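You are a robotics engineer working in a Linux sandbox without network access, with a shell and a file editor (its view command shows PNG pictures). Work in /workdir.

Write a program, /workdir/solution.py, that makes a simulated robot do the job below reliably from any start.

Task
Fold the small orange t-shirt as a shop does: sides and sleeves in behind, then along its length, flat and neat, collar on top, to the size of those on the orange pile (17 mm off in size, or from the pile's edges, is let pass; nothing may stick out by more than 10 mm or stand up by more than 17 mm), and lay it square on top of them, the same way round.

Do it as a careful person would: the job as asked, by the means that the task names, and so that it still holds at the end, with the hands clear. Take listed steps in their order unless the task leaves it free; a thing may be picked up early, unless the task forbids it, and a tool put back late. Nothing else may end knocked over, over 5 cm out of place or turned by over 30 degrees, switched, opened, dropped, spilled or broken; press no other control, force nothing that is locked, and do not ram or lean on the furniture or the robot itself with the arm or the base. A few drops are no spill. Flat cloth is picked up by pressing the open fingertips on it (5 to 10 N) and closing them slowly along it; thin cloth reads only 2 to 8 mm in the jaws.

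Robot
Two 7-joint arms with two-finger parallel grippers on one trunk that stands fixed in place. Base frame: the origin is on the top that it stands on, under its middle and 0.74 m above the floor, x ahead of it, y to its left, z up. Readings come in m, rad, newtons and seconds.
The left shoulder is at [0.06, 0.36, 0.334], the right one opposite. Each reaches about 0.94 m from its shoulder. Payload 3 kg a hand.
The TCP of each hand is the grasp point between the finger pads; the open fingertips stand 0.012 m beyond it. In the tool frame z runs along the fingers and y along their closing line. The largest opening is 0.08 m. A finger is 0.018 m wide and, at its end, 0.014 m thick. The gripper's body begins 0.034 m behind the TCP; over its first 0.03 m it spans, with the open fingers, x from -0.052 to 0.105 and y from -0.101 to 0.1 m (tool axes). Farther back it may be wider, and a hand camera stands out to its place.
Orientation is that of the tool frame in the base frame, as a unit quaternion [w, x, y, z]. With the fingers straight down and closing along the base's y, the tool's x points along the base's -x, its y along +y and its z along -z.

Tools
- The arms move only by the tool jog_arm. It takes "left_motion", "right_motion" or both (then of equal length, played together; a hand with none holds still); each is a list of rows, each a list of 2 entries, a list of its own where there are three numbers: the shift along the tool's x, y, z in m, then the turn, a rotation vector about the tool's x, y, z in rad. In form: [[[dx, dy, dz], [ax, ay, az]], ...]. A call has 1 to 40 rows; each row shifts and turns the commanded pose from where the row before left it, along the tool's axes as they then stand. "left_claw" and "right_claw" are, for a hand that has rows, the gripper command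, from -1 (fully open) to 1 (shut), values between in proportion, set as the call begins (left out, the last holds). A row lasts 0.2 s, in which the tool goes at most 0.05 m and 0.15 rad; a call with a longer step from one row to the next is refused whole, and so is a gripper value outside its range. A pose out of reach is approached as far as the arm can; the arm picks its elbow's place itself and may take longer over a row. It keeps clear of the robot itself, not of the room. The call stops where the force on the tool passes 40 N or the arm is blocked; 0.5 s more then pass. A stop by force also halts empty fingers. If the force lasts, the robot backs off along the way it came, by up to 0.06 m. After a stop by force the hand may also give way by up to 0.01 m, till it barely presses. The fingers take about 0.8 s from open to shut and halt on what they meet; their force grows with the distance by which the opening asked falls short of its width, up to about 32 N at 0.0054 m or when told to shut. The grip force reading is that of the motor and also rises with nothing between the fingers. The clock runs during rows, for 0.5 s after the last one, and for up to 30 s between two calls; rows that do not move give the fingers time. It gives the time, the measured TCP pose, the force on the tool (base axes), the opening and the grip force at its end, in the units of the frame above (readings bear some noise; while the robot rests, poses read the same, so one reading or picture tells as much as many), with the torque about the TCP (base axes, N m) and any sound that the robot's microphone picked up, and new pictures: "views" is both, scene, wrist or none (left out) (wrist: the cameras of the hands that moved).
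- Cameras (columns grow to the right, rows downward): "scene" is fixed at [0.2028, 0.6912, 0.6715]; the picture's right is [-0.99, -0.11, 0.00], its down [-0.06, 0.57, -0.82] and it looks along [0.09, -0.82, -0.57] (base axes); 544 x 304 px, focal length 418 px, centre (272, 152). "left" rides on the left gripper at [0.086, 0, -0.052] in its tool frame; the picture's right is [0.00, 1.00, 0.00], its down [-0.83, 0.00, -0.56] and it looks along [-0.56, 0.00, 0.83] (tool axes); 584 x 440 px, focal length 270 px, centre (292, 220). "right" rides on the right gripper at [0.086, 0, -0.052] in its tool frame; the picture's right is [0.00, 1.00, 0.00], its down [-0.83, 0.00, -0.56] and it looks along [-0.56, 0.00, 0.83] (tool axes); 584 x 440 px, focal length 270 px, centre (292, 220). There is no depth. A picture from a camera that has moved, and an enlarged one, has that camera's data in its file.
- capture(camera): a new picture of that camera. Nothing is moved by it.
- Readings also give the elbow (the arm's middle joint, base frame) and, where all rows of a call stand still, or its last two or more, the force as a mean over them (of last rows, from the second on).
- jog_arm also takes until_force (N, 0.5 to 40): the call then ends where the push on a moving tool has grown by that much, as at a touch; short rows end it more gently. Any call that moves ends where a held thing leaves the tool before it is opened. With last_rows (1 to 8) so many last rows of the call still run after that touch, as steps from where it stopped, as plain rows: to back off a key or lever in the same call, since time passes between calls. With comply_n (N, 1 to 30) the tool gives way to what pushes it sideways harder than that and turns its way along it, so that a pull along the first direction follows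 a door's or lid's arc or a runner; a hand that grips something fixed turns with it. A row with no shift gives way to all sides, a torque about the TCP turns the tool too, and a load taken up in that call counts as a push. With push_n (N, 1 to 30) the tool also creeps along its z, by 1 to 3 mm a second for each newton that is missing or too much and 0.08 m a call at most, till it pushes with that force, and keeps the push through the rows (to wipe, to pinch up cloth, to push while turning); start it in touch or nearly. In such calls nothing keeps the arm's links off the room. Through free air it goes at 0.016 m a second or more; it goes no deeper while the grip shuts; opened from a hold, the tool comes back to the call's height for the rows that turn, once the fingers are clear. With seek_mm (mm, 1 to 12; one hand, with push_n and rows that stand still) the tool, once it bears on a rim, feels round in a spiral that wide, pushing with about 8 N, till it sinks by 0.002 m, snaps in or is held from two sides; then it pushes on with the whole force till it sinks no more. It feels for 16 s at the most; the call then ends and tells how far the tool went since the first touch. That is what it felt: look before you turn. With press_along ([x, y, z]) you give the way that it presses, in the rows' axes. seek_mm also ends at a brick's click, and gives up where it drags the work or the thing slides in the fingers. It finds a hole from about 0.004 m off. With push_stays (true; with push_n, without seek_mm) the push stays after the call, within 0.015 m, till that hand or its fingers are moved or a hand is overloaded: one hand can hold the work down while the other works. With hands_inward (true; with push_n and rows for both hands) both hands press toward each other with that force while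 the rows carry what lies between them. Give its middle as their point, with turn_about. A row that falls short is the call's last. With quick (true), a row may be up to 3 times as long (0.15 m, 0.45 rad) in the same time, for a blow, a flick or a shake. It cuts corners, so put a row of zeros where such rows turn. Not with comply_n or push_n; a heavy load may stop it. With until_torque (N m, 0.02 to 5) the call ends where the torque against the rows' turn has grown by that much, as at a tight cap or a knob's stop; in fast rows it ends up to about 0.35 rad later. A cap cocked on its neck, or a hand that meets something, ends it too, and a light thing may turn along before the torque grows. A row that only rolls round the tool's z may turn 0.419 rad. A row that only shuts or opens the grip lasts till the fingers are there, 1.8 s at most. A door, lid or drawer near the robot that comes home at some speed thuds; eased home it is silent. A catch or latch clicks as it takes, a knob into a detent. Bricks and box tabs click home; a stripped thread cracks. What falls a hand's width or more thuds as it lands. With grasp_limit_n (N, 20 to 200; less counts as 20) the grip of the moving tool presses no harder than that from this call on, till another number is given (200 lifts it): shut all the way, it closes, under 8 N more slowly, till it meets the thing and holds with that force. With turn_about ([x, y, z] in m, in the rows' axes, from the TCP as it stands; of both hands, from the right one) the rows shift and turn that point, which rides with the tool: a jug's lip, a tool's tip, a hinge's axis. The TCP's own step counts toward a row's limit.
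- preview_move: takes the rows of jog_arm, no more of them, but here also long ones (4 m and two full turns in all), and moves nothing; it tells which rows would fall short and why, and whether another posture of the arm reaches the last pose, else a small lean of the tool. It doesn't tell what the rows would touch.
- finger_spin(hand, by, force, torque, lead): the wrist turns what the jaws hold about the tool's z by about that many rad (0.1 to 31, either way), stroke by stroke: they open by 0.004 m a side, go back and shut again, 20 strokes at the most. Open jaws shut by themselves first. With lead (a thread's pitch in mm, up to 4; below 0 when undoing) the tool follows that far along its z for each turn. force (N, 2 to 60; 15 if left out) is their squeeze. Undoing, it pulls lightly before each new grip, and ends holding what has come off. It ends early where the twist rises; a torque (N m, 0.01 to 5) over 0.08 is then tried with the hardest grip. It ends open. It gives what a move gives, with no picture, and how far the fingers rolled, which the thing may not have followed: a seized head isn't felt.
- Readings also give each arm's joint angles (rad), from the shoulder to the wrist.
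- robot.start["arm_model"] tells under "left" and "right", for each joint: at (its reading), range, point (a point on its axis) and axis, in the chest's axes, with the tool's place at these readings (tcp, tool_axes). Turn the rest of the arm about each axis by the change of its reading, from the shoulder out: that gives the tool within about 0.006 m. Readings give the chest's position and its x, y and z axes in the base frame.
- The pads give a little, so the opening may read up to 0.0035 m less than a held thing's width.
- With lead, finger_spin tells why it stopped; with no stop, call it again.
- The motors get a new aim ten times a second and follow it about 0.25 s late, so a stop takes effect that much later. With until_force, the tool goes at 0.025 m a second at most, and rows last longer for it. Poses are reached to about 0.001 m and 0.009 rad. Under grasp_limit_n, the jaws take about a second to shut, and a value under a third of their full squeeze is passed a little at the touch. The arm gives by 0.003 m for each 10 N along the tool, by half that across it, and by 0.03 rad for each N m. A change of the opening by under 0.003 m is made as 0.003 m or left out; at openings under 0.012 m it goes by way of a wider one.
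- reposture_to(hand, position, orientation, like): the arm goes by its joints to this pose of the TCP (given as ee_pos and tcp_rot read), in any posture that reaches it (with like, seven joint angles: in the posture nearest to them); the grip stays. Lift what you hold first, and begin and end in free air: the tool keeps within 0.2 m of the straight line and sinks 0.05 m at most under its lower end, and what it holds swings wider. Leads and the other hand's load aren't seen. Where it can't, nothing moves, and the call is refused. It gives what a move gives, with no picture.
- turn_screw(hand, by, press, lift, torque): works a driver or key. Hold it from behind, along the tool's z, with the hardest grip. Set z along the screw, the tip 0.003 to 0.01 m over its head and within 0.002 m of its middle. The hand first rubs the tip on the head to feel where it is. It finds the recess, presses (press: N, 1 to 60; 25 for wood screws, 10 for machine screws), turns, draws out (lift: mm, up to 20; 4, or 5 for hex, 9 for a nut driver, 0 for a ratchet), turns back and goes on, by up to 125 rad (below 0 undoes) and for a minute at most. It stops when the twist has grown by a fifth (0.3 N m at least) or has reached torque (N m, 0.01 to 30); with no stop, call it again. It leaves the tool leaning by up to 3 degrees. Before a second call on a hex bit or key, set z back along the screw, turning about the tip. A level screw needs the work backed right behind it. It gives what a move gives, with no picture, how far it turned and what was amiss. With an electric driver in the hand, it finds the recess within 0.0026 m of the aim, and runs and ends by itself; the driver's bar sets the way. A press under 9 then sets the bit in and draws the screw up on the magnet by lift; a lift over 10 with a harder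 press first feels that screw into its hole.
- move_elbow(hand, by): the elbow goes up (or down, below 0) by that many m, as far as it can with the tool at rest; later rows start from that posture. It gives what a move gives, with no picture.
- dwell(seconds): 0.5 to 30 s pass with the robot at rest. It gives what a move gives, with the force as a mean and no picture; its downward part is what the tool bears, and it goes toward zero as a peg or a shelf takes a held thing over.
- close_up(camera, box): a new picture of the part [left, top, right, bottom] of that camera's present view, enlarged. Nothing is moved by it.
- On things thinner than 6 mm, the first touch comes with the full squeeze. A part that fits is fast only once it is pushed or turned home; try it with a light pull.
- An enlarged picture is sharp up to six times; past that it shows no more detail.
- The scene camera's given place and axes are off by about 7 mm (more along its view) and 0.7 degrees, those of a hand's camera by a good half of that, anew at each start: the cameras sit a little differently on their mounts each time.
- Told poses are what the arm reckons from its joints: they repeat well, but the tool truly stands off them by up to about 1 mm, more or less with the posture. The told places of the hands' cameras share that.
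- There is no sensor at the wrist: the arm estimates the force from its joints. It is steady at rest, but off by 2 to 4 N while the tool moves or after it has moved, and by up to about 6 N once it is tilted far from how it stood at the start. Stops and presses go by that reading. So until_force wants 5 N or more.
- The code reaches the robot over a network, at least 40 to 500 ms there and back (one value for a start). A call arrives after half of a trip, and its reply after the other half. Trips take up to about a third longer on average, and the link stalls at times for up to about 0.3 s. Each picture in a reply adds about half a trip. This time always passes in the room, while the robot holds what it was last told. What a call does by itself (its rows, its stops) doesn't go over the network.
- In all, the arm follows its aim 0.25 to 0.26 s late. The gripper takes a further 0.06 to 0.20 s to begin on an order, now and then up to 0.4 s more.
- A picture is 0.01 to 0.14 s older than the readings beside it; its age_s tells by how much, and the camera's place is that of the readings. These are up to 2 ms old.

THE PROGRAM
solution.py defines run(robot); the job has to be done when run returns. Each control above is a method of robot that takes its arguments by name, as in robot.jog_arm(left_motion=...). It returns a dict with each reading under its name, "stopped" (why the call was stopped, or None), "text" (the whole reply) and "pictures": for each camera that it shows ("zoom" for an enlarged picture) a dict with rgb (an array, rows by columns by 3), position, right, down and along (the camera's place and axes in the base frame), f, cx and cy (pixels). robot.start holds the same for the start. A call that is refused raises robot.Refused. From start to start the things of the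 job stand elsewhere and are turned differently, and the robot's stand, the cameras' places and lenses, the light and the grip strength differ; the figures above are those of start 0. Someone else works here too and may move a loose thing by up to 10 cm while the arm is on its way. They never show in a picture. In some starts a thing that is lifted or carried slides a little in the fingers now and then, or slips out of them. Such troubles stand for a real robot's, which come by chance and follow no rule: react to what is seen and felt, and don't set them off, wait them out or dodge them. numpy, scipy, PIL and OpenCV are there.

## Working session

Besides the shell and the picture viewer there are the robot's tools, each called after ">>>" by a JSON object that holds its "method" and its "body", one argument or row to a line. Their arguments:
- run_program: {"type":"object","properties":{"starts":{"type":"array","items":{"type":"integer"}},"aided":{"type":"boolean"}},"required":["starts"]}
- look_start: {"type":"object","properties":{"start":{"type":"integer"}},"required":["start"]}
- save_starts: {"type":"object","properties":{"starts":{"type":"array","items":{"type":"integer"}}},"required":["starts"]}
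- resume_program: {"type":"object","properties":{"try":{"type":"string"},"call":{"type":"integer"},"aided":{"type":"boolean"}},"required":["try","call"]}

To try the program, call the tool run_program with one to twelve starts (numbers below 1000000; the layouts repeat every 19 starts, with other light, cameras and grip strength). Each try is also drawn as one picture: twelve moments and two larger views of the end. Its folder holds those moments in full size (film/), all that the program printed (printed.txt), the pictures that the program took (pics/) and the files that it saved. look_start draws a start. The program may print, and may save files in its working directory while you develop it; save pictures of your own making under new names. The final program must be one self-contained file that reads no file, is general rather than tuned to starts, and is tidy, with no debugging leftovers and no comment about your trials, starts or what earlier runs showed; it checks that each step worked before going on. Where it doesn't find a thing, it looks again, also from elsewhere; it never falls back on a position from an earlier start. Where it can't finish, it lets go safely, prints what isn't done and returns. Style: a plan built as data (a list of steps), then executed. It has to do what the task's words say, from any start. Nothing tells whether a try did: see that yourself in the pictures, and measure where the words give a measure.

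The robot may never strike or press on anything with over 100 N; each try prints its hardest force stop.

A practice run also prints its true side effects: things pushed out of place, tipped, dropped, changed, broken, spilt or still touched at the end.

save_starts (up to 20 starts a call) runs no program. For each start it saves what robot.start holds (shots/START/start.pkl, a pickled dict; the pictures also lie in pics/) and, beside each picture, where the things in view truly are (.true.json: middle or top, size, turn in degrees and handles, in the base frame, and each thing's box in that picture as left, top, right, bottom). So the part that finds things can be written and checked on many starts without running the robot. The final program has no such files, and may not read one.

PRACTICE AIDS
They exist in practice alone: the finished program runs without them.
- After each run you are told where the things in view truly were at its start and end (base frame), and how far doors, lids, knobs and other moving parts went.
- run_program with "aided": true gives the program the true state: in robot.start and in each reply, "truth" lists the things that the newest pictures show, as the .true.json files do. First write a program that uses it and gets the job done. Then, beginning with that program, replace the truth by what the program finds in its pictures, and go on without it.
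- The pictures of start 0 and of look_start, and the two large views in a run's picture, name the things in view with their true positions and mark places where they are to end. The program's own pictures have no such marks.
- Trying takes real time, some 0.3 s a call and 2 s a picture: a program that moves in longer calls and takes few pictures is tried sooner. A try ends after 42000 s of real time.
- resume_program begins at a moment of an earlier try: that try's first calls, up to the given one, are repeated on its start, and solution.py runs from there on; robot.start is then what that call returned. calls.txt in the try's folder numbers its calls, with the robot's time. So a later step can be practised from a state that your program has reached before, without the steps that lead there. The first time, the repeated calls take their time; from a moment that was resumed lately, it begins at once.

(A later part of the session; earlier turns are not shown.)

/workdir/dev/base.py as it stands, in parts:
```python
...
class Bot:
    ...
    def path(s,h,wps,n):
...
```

View /tmp/v.png

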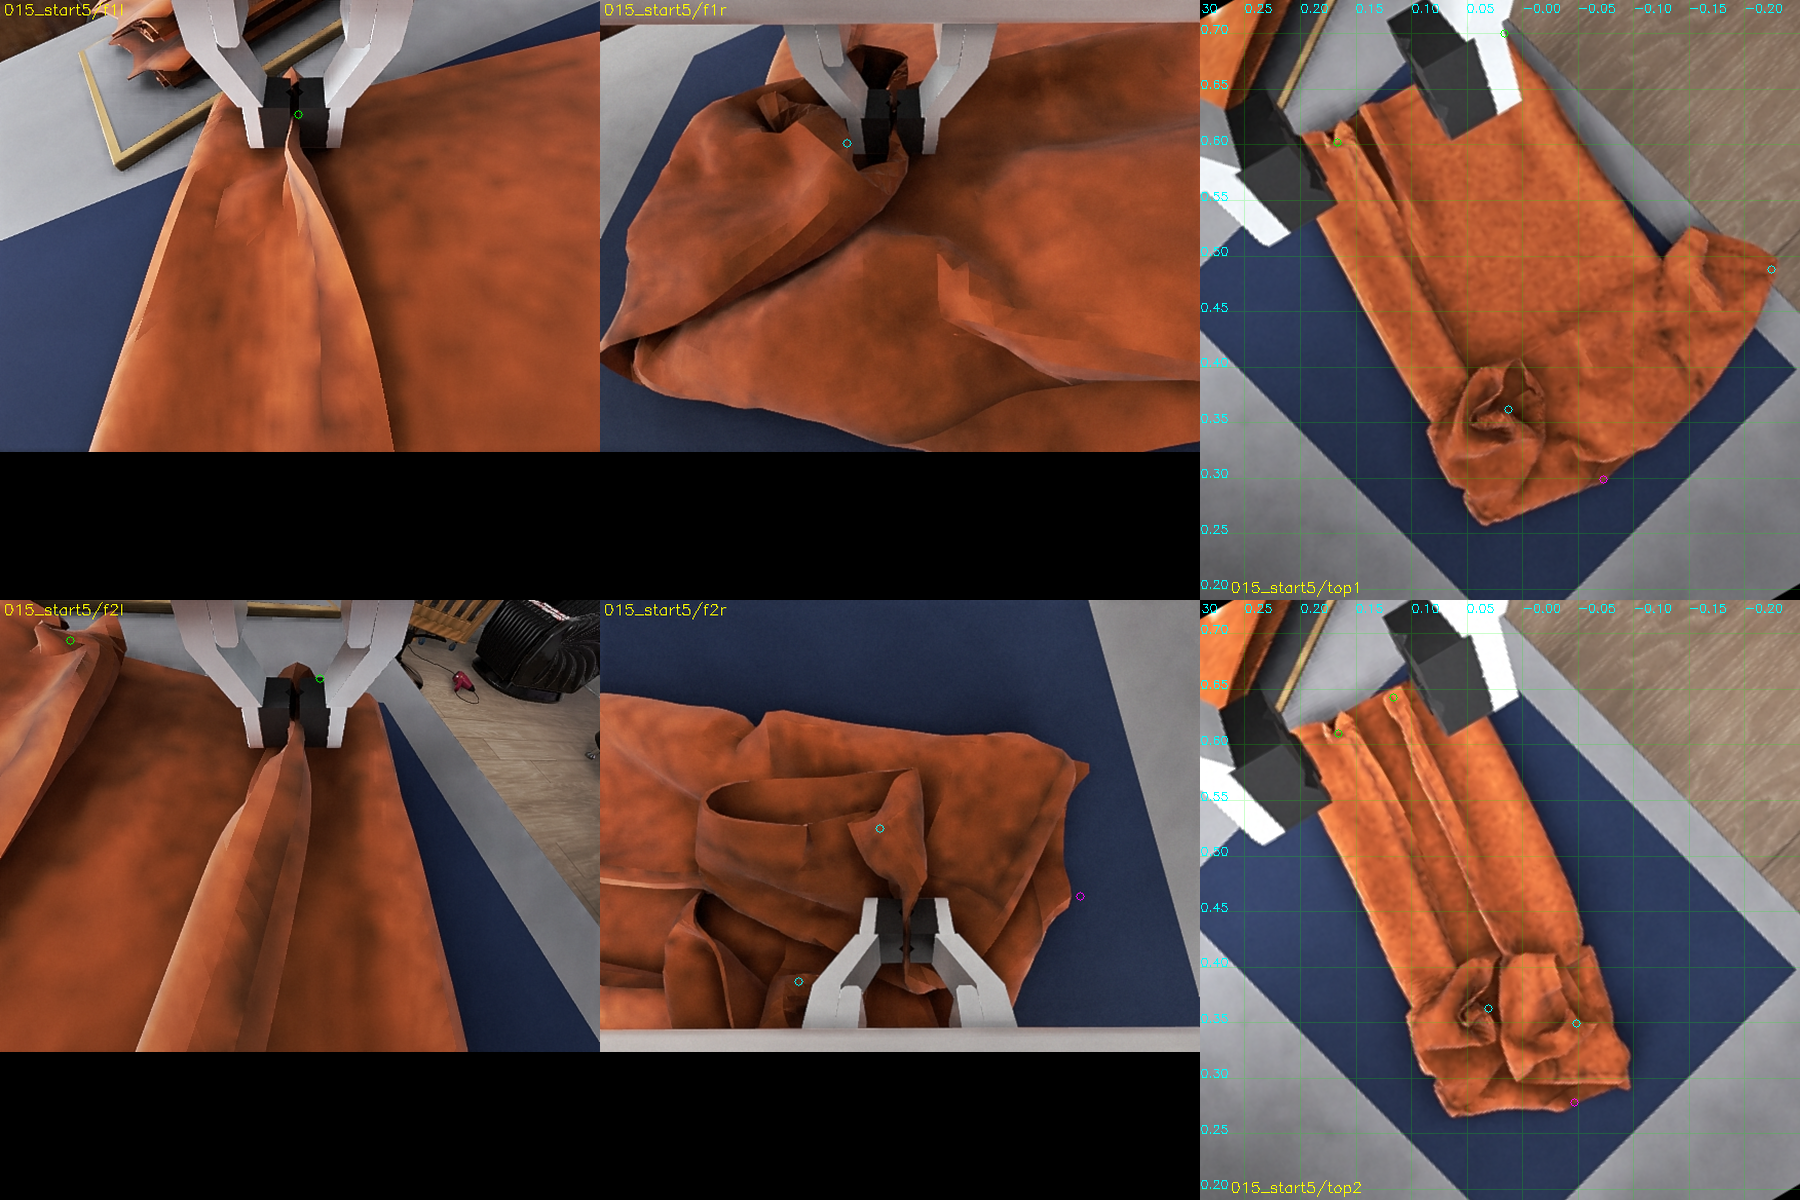

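```bash
cd /workdir; ls; ls dev runs; cat dev/base.py; cat dev/mk.sh
```

```text
dev
mont.py
pics
runs
shots
solution.py
start0
tr.py
dev:
base.py
e1.py
e10.py
e2.py
e3.py
e4.py
e5.py
e6.py
e7.py
e8.py
e9.py
mk.sh
ov.py
tv.py
vw.py

runs:
002_start1
003_start4
004_start4
005_start0
005_start1
005_start10
005_start11
005_start12
005_start2
005_start3
005_start5
005_start6
005_start7
005_start8
005_start9
006_start7
007_start11
007_start2
007_start4
007_start5
007_start7
007_start9
008_start11
008_start2
008_start4
008_start5
008_start7
008_start9
009_start5
010_start13
010_start14
010_start15
010_start16
010_start17
010_start18
011_start5
012_start2
013_start5
014_start5
015_start5
import numpy as np, cv2, pickle, time
from scipy.spatial.transform import Rotation as Rot, Slerp
np.set_printoptions(precision=4,suppress=True,linewidth=200)
HANDS=('left','right')
_LOG=[]
def log(*a):
    with open('log.txt','a') as f: print(*a,file=f)
H=np.array([0.38,0.0,0])
def at(dy,z,dx=0): return H+[dx,dy,z]
SG={'left':1,'right':-1}; OT={'left':'right','right':'left'}
def corners(b):
    s=b.shirt(); return np.array(s['own_corners']+[s['neck']])
def mv(b,d,**k): return b.move(**d,**k)
def V(*a): return np.array(a,float)

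def qmat(q): return Rot.from_quat([q[1],q[2],q[3],q[0]]).as_matrix()
def mquat(R):
    q=Rot.from_matrix(R).as_quat(); return [float(q[3]),float(q[0]),float(q[1]),float(q[2])]
def rz(a): return Rot.from_rotvec([0,0,a]).as_matrix()
def ry(a): return Rot.from_rotvec([0,a,0]).as_matrix()
def rx(a): return Rot.from_rotvec([a,0,0]).as_matrix()
DOWN=np.diag([-1.,1,-1])
def ori(yaw=0,pitch=0,roll=0):
    "degrees; pitch>0: fingers point forward (along yaw)"
    return rz(np.radians(yaw))@rx(np.radians(roll))@ry(-np.radians(pitch))@DOWN
class Bot:
    def __init__(s,robot):
        s.r=robot; s.last=robot.start; s.n=0; s.cmd={}
        s.sync()
    def sync(s,hands=HANDS):
        for h in hands: s.cmd[h]=s.pose(h)
    def pose(s,h): return np.array(s.last[h+'_ee_pos']),qmat(s.last[h+'_tcp_rot'])
    def upd(s,r):
        s.last={**s.last,**r}; return r
    def path(s,h,wps,n):
        p,R=s.cmd[h]; out=[]
        for (q,Q),k in zip(wps,n):
            q=np.array(q,float); Q=R if Q is None else Q
            rv=Rot.from_matrix(R.T@Q).as_rotvec()
            for i in range(1,k+1):
                out.append((p+(q-p)*i/k,R@Rot.from_rotvec(rv*i/k).as_matrix()))
            p,R=q,Q
        return out
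    def move(s,left=None,right=None,v=0.045,w=0.14,hold=0,sync=True,**kw):
        W={h:(x if isinstance(x,list) else [x]) for h,x in (('left',left),('right',right)) if x is not None}
        m=len(next(iter(W.values()))); n=[1]*m
        if sync: s.sync(W)
        vs=v if isinstance(v,list) else [v]*m
        for h,wps in W.items():
            p,R=s.cmd[h]
            for i,(q,Q) in enumerate(wps):
                Q=R if Q is None else Q
                n[i]=max(n[i],int(np.ceil(np.linalg.norm(np.array(q)-p)/vs[i]-1e-6)),int(np.ceil(Rot.from_matrix(R.T@Q).magnitude()/w-1e-6)))
                p,R=np.array(q),Q
        P={h:s.path(h,W[h],n) for h in W}
        for h in P: P[h]+=[P[h][-1]]*hold
        N=sum(n)+hold
        for a in range(0,N,40):
            args={}
            for h in P:
                p,R=s.cmd[h]; rows=[]
                for q,Q in P[h][a:a+40]:
                    rows.append([(R.T@(q-p)).tolist(),Rot.from_matrix(R.T@Q).as_rotvec().tolist()]); p,R=q,Q
                args[h+'_motion']=rows; s.cmd[h]=(p,R)
            r=s.upd(s.r.jog_arm(**args,**kw))
            if r['stopped']:
                log('  stopped:',r['stopped']); s.sync(P); break
        for h in P:
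            e=s.pose(h)[0]-s.cmd[h][0]; ea=Rot.from_matrix(s.pose(h)[1].T@s.cmd[h][1]).magnitude()
            if np.linalg.norm(e)>0.003 or ea>0.03: log('  off',h,e,round(ea,3))
        return r
    def claw(s,left=None,right=None,rows=4,**kw):
        a={}
        for h,c in (('left',left),('right',right)):
            if c is not None: a[h+'_motion']=[[[0,0,0],[0,0,0]]]*rows; a[h+'_claw']=c
        return s.upd(s.r.jog_arm(**a,**kw))
    def shot(s,cam,name=None,box=None):
        r=s.r.capture(camera=cam) if box is None else s.r.close_up(camera=cam,box=box)
        s.upd(r); pic=next(iter(r['pictures'].values()))
        if name:
            pickle.dump(dict(pic=pic,truth=r.get('truth'),rd={k:v for k,v in s.last.items() if k not in('pictures','truth','text')}),open(f'{name}.pkl','wb'))
            cv2.imwrite(f'{name}.png',pic['rgb'][...,::-1])
        return pic
    def say(s,tag=''):
        log(tag,'t=%.1f'%s.last['time_s'],*[f"{h[0]}: p{np.array(s.last[h+'_ee_pos'])} F{np.round(s.last[h+'_wrist_force'],1)} w{s.last[h+'_grip_width']} g{s.last[h+'_grasp_force']}" for h in HANDS])
    def shirt(s):
        t=s.last.get('truth')
        if isinstance(t,dict): t=t['things']
        for x in t or []:
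            if x['name'].startswith('small'): return x
def project(pic,P):
    d=np.asarray(P,float)-np.array(pic['position'])
    z=d@np.array(pic['along'])
    return np.stack([pic['cx']+pic['f']*(d@np.array(pic['right']))/z,pic['cy']+pic['f']*(d@np.array(pic['down']))/z],-1)
def ray(pic,uv):
    uv=np.asarray(uv,float)
    return ((uv[...,:1]-pic['cx'])*np.array(pic['right'])+(uv[...,1:]-pic['cy'])*np.array(pic['down']))/pic['f']+np.array(pic['along'])
def onplane(pic,uv,z=0):
    d=ray(pic,uv); o=np.array(pic['position'])
    return o+d*((z-o[2])/d[...,2:])
def ortho(pic,x0,x1,y0,y1,res,z=0):
    "rows: x from x1 down to x0; columns: y from y1 to y0"
    X,Y=np.meshgrid(np.arange(x1,x0,-res),np.arange(y1,y0,-res),indexing='ij')
    P=np.stack([X,Y,np.full_like(X,z)],-1)
    uv=project(pic,P).astype(np.float32)-0.5
    uv[((P-np.array(pic['position']))@np.array(pic['along']))<0.01]=-100
    return cv2.remap(pic['rgb'],uv[...,0],uv[...,1],cv2.INTER_LINEAR)
def rows_to(p,R,wps):
    rows=[]
    for q,Q in wps:
        q=np.array(q,float); rows.append([(R.T@(q-p)).tolist(),Rot.from_matrix(R.T@Q).as_rotvec().tolist()]); p,R=q,Q
    return rows
def topzoom(b,h,c,half,name,z=0.005):
    p=b.shot(h); P=np.array([[c[0]+i*half,c[1]+j*half,z] for i in(-1,1) for j in(-1,1)]); uv=project(p,P)
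    lo=np.maximum(uv.min(0),0); hi=np.minimum(uv.max(0),[584,440])
    return b.shot(h,name,[int(lo[0]),int(lo[1]),int(hi[0]),int(hi[1])])
def ST(s,t,z=0): return V((s-t)/2**.5,(s+t)/2**.5,z)
def clawv(w): return float(np.clip(1-w/0.04,-1,1))
def pinch(b,G,w=0.04,zt=0.017,push=6,pre=0.05,rows=3):
    "G: hand -> (xyz of the surface, R)"
    kw={h+'_claw':clawv(w) for h in G}
    mv(b,{h:[(V(*p)-R[:,2]*pre-V(0,0,-0.0),R),(V(*p)+[0,0,zt],R)] for h,(p,R) in G.items()},v=[0.045,0.02],**kw); b.say('  at')
    a={h+'_motion':[[[0,0,0],[0,0,0]]]*2 for h in G}
    b.upd(b.r.jog_arm(**a,push_n=push)); b.say('  pushed')
    b.claw(**{h:1 for h in G},rows=rows,push_n=push); b.say('  shut'); b.sync(G)
    assert all(b.last[h+'_grip_width']>0.0008 for h in G),'missed'
#!/bin/bash
cd /workdir/dev; cat "$@" > ../solution.py
```

```bash
cd /workdir; cat dev/e9.py; echo ------; cat dev/e10.py; echo -----; cat dev/e5.py; echo; cat dev/ov.py dev/tv.py dev/vw.py
```

```text
def run(robot):
    b=Bot(robot); t=time.time()
    b.move(left=([0.5,0.0,0.15],ori(0,0)),right=([0.25,-0.15,0.15],ori(45,0)))
    pinch(b,{'left':([0.508,-0.108,0],ori(0,0)),'right':([0.195,-0.068,0.003],ori(45,0))})
    b.shot('left','pl'); b.shot('right','pr'); log(corners(b))
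    def both(t,h,dh=0.08,L=0.275): return {'left':(ST(0.48,t,h),ori(0,0)),'right':(ST(0.48-L,t,h+dh),ori(45,0))}
    b.move(left=(b.cmd['left'][0]+[0,0,0.15],None),right=(b.cmd['right'][0]+[0.03,0,0.2],None))
    mv(b,both(-0.08,0.42),hold=2); b.say('hang'); b.shot('scene','hang'); log(corners(b))
    mv(b,both(-0.10,0.375),v=0.03)
    mv(b,both(-0.26,0.22),v=0.03); b.shot('scene','l1'); log(corners(b))
    d=both(-0.47,0.02); d['right']=(ST(0.48-0.275,-0.52,0.02),None)
    d0=both(-0.44,0.04)
    mv(b,{h:[d0[h],d[h]] for h in d},v=0.03); b.shot('scene','l2'); log(corners(b)); b.say('laid')
    b.claw(left=0.3,right=0.3,rows=1)
    b.move(left=[(b.cmd['left'][0]+[0,0,0.08],None),(ST(0.34,-0.33,0.4),ori(0,-34))],right=[(b.cmd['right'][0]+[0,0,0.08],None),([0.35,-0.42,0.25],ori(45,0))])
    b.claw(left=-1,rows=1)
    topzoom(b,'left',ST(0.31,-0.31),0.3,'top'); log(b.shirt()); log(time.time()-t)
------
O=V(0.625,0.135,0); A=V(-0.866,-0.5,0); Lt=V(0.5,-0.866,0)
def P(al,la,z=0): return O+al*A+la*Lt+V(0,0,z)
def tilt(axis,deg,R): return Rot.from_rotvec(np.array(axis)*np.radians(deg)).as_matrix()@R
def fold(b,G,line,tl,zend=0.024,n=6):
    sg=np.sign(line); W={}
    for h,(al,la,R) in G.items():
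        r=abs(la)-abs(line); W[h]=[]
        for k in range(1,n+1):
            th=np.pi*k/n
            z=0.014+0.8*r*np.sin(th)+(zend-0.014)*k/n
            W[h].append((P(al,line+sg*r*np.cos(th),z),tilt(np.cross(V(0,0,1),-sg*Lt),tl[h]*k/n,R)))
    mv(b,W,v=0.025); b.say('folded')
def run(robot):
    b=Bot(robot); t=time.time()
    b.move(left=(P(0.02,-0.14,0.15),ori(30,0)),right=(P(0.286,-0.185,0.15),ori(30,0)))
    G={'left':(0.02,-0.143,ori(30,0)),'right':(0.286,-0.187,ori(30,0))}
    pinch(b,{h:(P(al,la),R) for h,(al,la,R) in G.items()})
    fold(b,G,-0.0945,{'left':15,'right':15})
    b.shot('left','f1l'); b.shot('right','f1r')
    b.move(left=(b.pose('left')[0],None),right=(b.pose('right')[0],None),left_claw=0.4,right_claw=0.4,hold=3); b.say('open')
    b.move(left=[(b.pose('left')[0]+0.02*Lt,None),(b.pose('left')[0]+0.02*Lt+[0,0,0.08],None),(P(0.15,0,0.4),ori(30,-34))],right=[(b.pose('right')[0]+0.02*Lt,None),(b.pose('right')[0]+0.02*Lt+[0,0,0.08],None),(P(0.45,0.25,0.2),ori(120,0))])
    topzoom(b,'left',P(0.2,0),0.26,'top1'); b.say('looked')
    b.move(left=(P(0.02,0.14,0.15),ori(30,0)),right=(P(0.325,0.2,0.15),ori(120,0)))
    G={'left':(0.02,0.143,ori(30,0)),'right':(0.325,0.2,ori(120,0))}
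    pinch(b,{h:(P(al,la),R) for h,(al,la,R) in G.items()})
    fold(b,G,0.0945,{'left':15,'right':35},zend=0.028)
    b.shot('left','f2l'); b.shot('right','f2r')
    b.move(left=(b.pose('left')[0],None),right=(b.pose('right')[0],None),left_claw=0.4,right_claw=0.4,hold=3); b.say('open')
    b.move(left=[(b.pose('left')[0]-0.02*Lt,None),(b.pose('left')[0]-0.02*Lt+[0,0,0.08],None),(P(0.15,0,0.4),ori(30,-34))],right=[(b.pose('right')[0]-0.02*Lt,None),(b.pose('right')[0]-0.02*Lt+[0,0,0.08],None),(P(0.45,0.25,0.2),ori(60,0))])
    topzoom(b,'left',P(0.2,0),0.26,'top2'); b.say('looked'); log(b.shirt())
-----
H=np.array([0.38,0.0,0])
def at(dy,z,dx=0): return H+[dx,dy,z]
SG={'left':1,'right':-1}; OT={'left':'right','right':'left'}
def corners(b):
    s=b.shirt(); return np.array(s['own_corners']+[s['neck']])
def mv(b,d,**k): return b.move(**d,**k)
def run(robot):
    b=Bot(robot); t=time.time()
    c=np.array(b.shirt()['centre']); k=int(round(c[0]*1000))
    var={333:0,418:1,294:2,322:3,405:4,325:5}[k]
    off=[(0,0),(0.04,0.03),(-0.04,0.0),(0.0,-0.06),(0.03,-0.04),(0.0,0.05)][var]
    g=c+[off[0],off[1],0]
    b.move(left=(at(0.35,0.35),ori(-90,56)),right=([g[0],g[1],0.1],ori(90,0)))
    b.move(right=([g[0],g[1],[0.04,0.025,0.035,0.02,0.025,0.03][var]],None),v=0.03); b.say('down')
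    b.claw(right=1,rows=1); b.say('shut')
    b.move(right=[([g[0],g[1],0.3],None),(at(0,0.68),ori(90,45))]); b.say('up')
    hold='right'
    for it in range(2):
        tk=OT[hold]; sg=SG[tk]
        b.shot(tk,f'h{it}a'); C=corners(b); print(C)
        i=np.argmin(C[:4,2]); 
        p=b.cmd[hold][0]+[0,0,0.22-C[i,2]]
        mv(b,{hold:(p,None),tk:(at(sg*0.25,0.25),ori(-90*sg,80))},hold=2); b.say('raised')
        b.shot(tk,f'h{it}b'); C=corners(b); print(C); tip=C[i]
        mv(b,{tk:[(tip+[0,sg*0.07,0.0],ori(-90*sg,100)),(tip+[0,0,0.018],None)]},v=[0.045,0.02])
        b.shot(tk,f'h{it}c'); print(corners(b)[i])
        b.claw(**{tk:1},rows=1); b.say('taken')
        b.shot(tk,f'h{it}d'); print(corners(b)[i])
        if it==0:
            mv(b,{'left':(at(0.1,0.55),ori(-90,45)),'right':(at(-0.1,0.55),ori(90,45))})
            b.shot('scene','sw')
            b.claw(**{hold:-1},rows=1)
            mv(b,{tk:(at(0,0.75),ori(-90*sg,50)),hold:(at(-sg*0.33,0.4),ori(90*sg,56))},hold=2); b.say('swapped')
            hold=tk
    L=np.linalg.norm(b.pose('left')[0]-b.pose('right')[0]); print('L',L)
    mv(b,{'left':(at(L/2,0.45),ori(-90,45)),'right':(at(-L/2,0.45),ori(90,45))},hold=2); b.say('stretched')
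    b.shot('scene','st'); print(corners(b)); b.shot('left','stl')
    print(time.time()-t)

import sys,glob; sys.path.insert(0,'/workdir/dev')
from base import *
from vw import mont
def grid(f,c,half,px=700,z=0.005):
    d=pickle.load(open(f,'rb')); p=d['pic']; res=2*half/px
    x1,y1=c[0]+half,c[1]+half
    o=ortho(p,c[0]-half,x1,c[1]-half,y1,res,z).copy(); g=o.copy()
    for x in np.arange(-0.5,1,0.05):
        r=int(round((x1-x)/res)); cv2.line(g,(0,r),(2000,r),(0,255,0),1)
        r2=int(round((y1-x)/res)); cv2.line(g,(r2,0),(r2,2000),(0,255,0),1)
    o=cv2.addWeighted(o,0.8,g,0.2,0)
    for x in np.arange(-0.5,1,0.05):
        cv2.putText(o,'%.2f'%x,(0,int((x1-x)/res)),0,0.4,(0,255,255)); cv2.putText(o,'%.2f'%x,(int((y1-x)/res),12),0,0.4,(0,255,255))
    t=[x for x in (d.get('truth') or []) if x['name'].startswith('small')]
    if t:
      t=t[0]
      for k,q in enumerate(t['own_corners']+[t['neck']]):
        cv2.circle(o,(int((y1-q[1])/res),int((x1-q[0])/res)),4,[(0,255,0),(0,255,0),(0,255,255),(0,255,255),(255,0,255)][k],1)
    cv2.putText(o,f.split('runs/')[-1][:-4],(30,px-8),0,0.5,(255,255,0),1)
    return o
if __name__=='__main__':
    a=sys.argv; px=int(a[2])
    mont([grid(f,(float(a[3]),float(a[4])),float(a[5]),px) for f in a[6:]],int(a[1]),px)
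import sys,glob; sys.path.insert(0,'/workdir/dev')
from base import *
from vw import mont
def marked(f,flip=False):
    d=pickle.load(open(f,'rb')); p=d['pic']; o=p['rgb'].copy()
    t=[x for x in (d['truth'] or []) if x['name'].startswith('small')]
    if t:
      t=t[0]
      for k,uv in enumerate(project(p,t['own_corners']+[t['neck']])):
        cv2.circle(o,tuple(int(x) for x in np.clip(uv,-99,999)),4,[(0,255,0),(0,255,0),(0,255,255),(0,255,255),(255,0,255)][k],1)
    if flip or p['down'][2]>0.5: o=o[::-1,::-1].copy()
    cv2.putText(o,f.split('runs/')[-1][:-4],(3,14),0,0.5,(255,255,0),1)
    return o
if __name__=='__main__': mont([marked(f) for f in sys.argv[3:]],int(sys.argv[1]),int(sys.argv[2]))
import sys
from PIL import Image,ImageDraw
def mont(files,cols=3,w=560,out='/tmp/v.png'):
    ims=[Image.open(f).convert('RGB') if isinstance(f,str) else Image.fromarray(f) for f in files]
    ims=[i.resize((w,int(i.height*w/i.width)),Image.LANCZOS) for i in ims]
    rows=[ims[i:i+cols] for i in range(0,len(ims),cols)]
    W=Image.new('RGB',(w*min(cols,len(ims)),sum(max(i.height for i in r) for r in rows)))
    y=0;k=0
    for r in rows:
        for j,i in enumerate(r):
            W.paste(i,(j*w,y))
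            if isinstance(files[k],str): ImageDraw.Draw(W).text((j*w+3,y+3),files[k].split('runs/')[-1],fill='yellow')
            k+=1
        y+=max(i.height for i in r)
    W.save(out)
if __name__=='__main__': mont(sys.argv[3:],int(sys.argv[1]),int(sys.argv[2]))
```

```bash
cd /workdir; ls runs/015_start5; python dev/vw.py 2 700 runs/014_start5/top.png runs/015_start5/top1.png runs/015_start5/top2.png runs/015_start5/f2r.png
```

```text
calls.txt
f1l.pkl
f1l.png
f1r.pkl
f1r.png
f2l.pkl
f2l.png
f2r.pkl
f2r.png
film
film.png
log.txt
pics
printed.txt
solution.py
top1.pkl
top1.png
top2.pkl
top2.png
```

View /tmp/v.png

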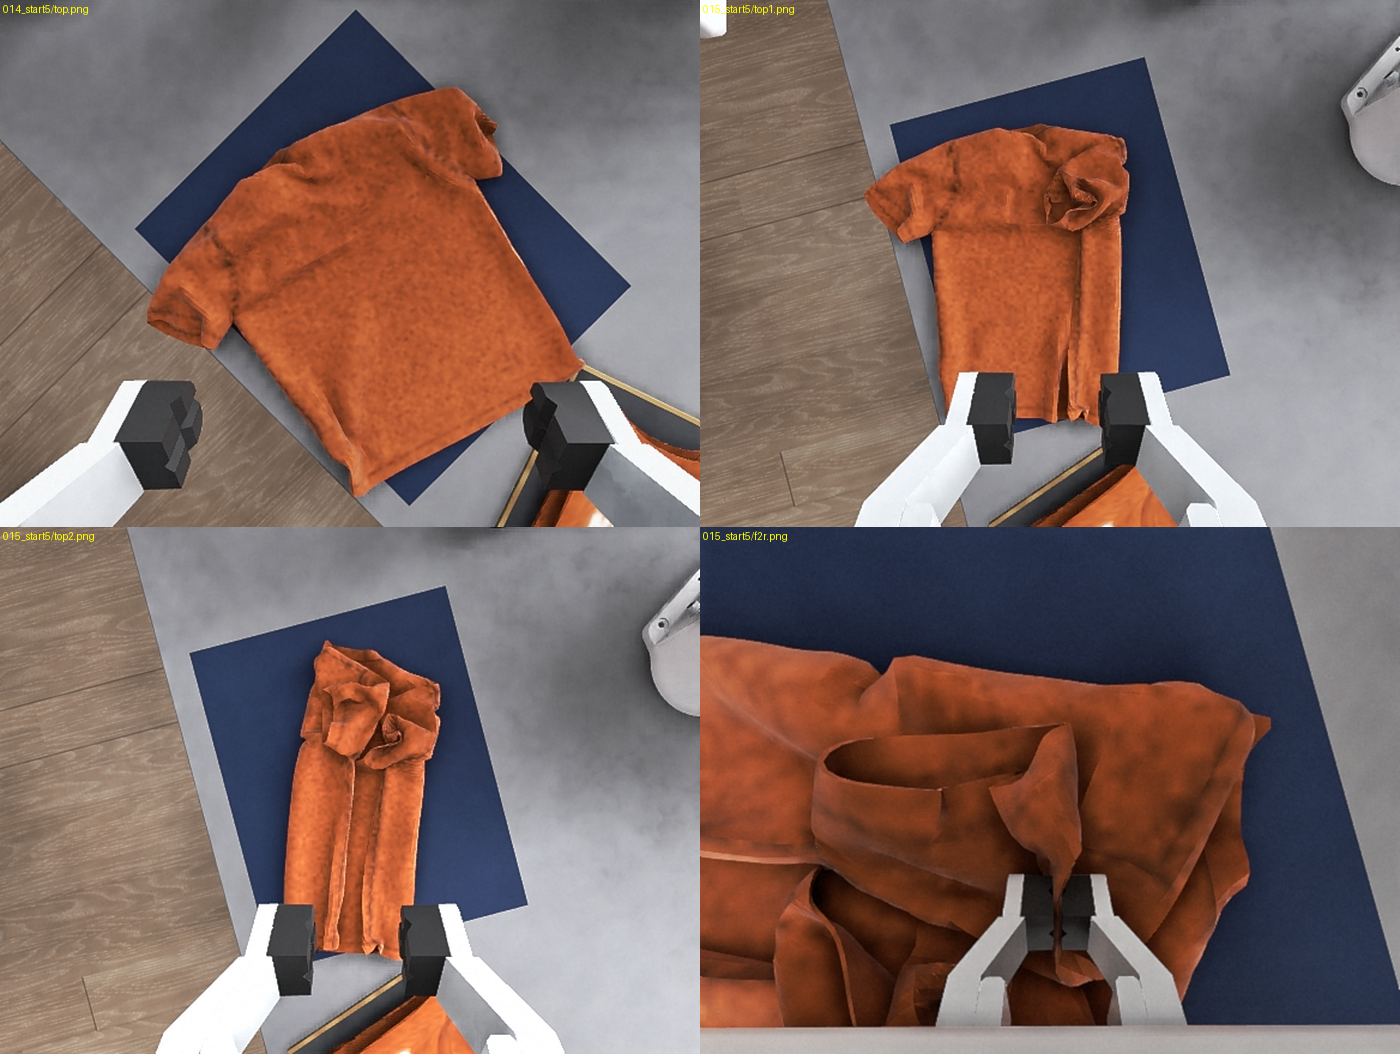

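View /workdir/start0/pics/000_scene.png

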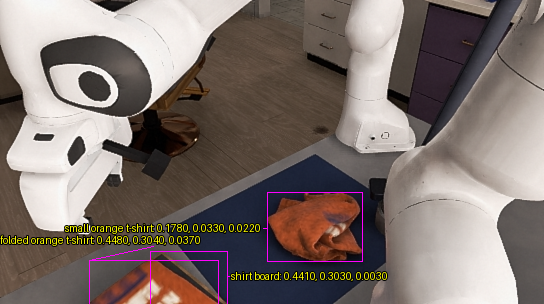

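```bash
cd /workdir; cat > dev/lay.py <<'EOF'
import sys,glob,json; sys.path.insert(0,'/workdir/dev')
from base import *
def things(k):
    out={}
    for f in glob.glob(f'/workdir/shots/{k}/pics/*.true.json'):
        t=json.load(open(f)); t=t['things'] if isinstance(t,dict) else t
        for x in t: out.setdefault(x['name'],x)
    return out
if __name__=='__main__':
    print(json.dumps(things(5))[:2500])
EOF
python dev/lay.py; ls runs/005_start*/a.pkl runs/010_start*/a.pkl; python dev/ov.py 3 520 0.35 0.05 0.5 runs/010_start18/a.pkl runs/005_start0/a.pkl runs/005_start12/a.pkl runs/005_start1/a.pkl runs/005_start8/a.pkl runs/005_start5/a.pkl
```

```text
{"small orange t-shirt": {"name": "small orange t-shirt", "centre": [0.418, 0.038, 0.022], "corners": [[0.486, -0.051, 0.015], [0.499, 0.087, 0.017], [0.339, 0.117, 0.011], [0.342, -0.066, 0.005]], "top_z": 0.065, "own_corners": [[0.462, 0.005, 0.003], [0.411, 0.039, 0.002], [0.456, 0.097, 0.001], [0.337, -0.055, 0.002]], "lies_open": 0.22, "neck": [0.365, 0.062, 0.002], "box": [224, 204, 310, 268]}, "folded orange t-shirt": {"name": "folded orange t-shirt", "centre": [0.731, 0.302, 0.037], "size": [0.189, 0.229, 0.021], "yaw": 65.0, "tilt": 0, "foot_top_z": [0.027, 0.048]}, "shirt board": {"name": "shirt board", "centre": [0.725, 0.3, 0.003], "size": [0.23, 0.28, 0.006], "yaw": 64.0, "tilt": 0, "foot_top_z": [0.0, 0.006], "box": [363, 294, 390, 304]}}
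runs/005_start0/a.pkl
runs/005_start1/a.pkl
runs/005_start10/a.pkl
runs/005_start11/a.pkl
runs/005_start12/a.pkl
runs/005_start2/a.pkl
runs/005_start3/a.pkl
runs/005_start5/a.pkl
runs/005_start6/a.pkl
runs/005_start7/a.pkl
runs/005_start8/a.pkl
runs/005_start9/a.pkl
runs/010_start13/a.pkl
runs/010_start14/a.pkl
runs/010_start15/a.pkl
runs/010_start16/a.pkl
runs/010_start17/a.pkl
runs/010_start18/a.pkl
```

View /tmp/v.png

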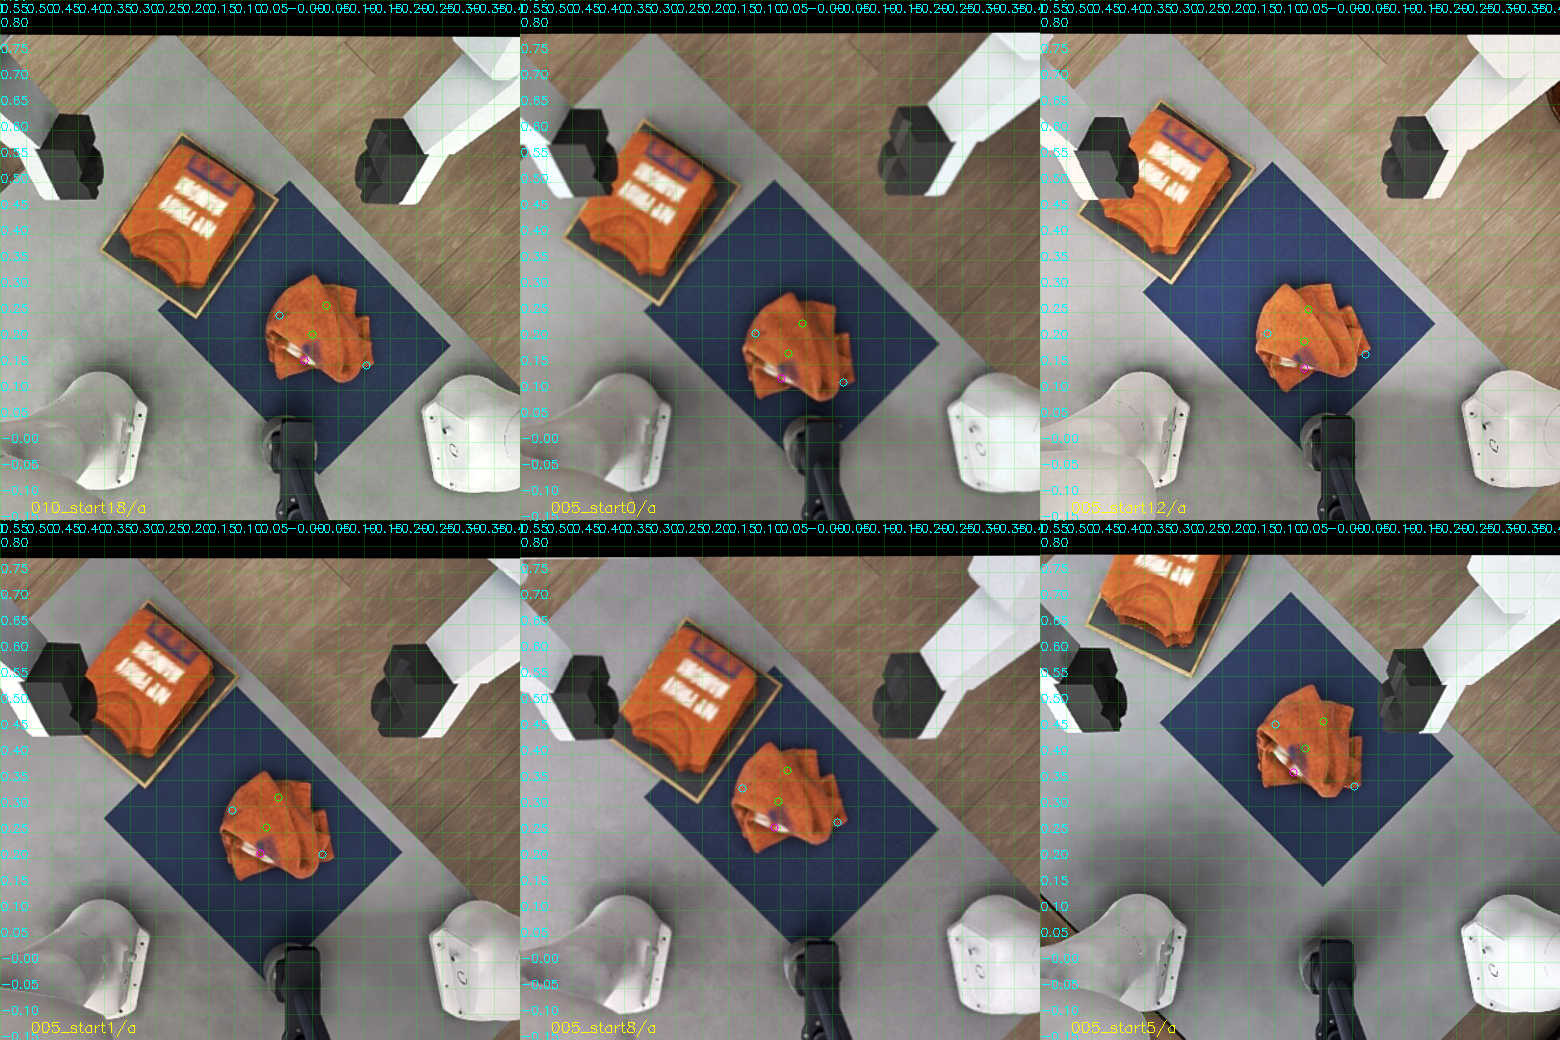

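```bash
cd /workdir; python dev/ov.py 1 800 0.48 0.08 0.28 runs/015_start5/top2.pkl; tail -3 runs/015_start5/calls.txt | cut -c1-200; tail -2 runs/015_start5/log.txt
```

```text
71 138.9 s jog_arm
72 139.3 s capture
73 139.8 s close_up
looked t=138.9 l: p[0.495  0.0604 0.3999] F[1.2 1.3 0. ] w0.0241 g0.0 r: p[ 0.3589 -0.305   0.2006] F[1.3 1.  0.3] w0.0237 g0.0
{'name': 'small orange t-shirt', 'centre': [0.444, 0.043, 0.01], 'corners': [[0.68, 0.059, 0.009], [0.609, 0.208, 0.013], [0.27, 0.06, 0.013], [0.298, -0.094, 0.019]], 'top_z': 0.047, 'own_corners': [[0.61, 0.165, 0.014], [0.642, 0.116, 0.028], [0.349, -0.049, 0.033], [0.362, 0.03, 0.008]], 'lies_open': 0.47, 'neck': [0.278, -0.047, 0.006]}
```

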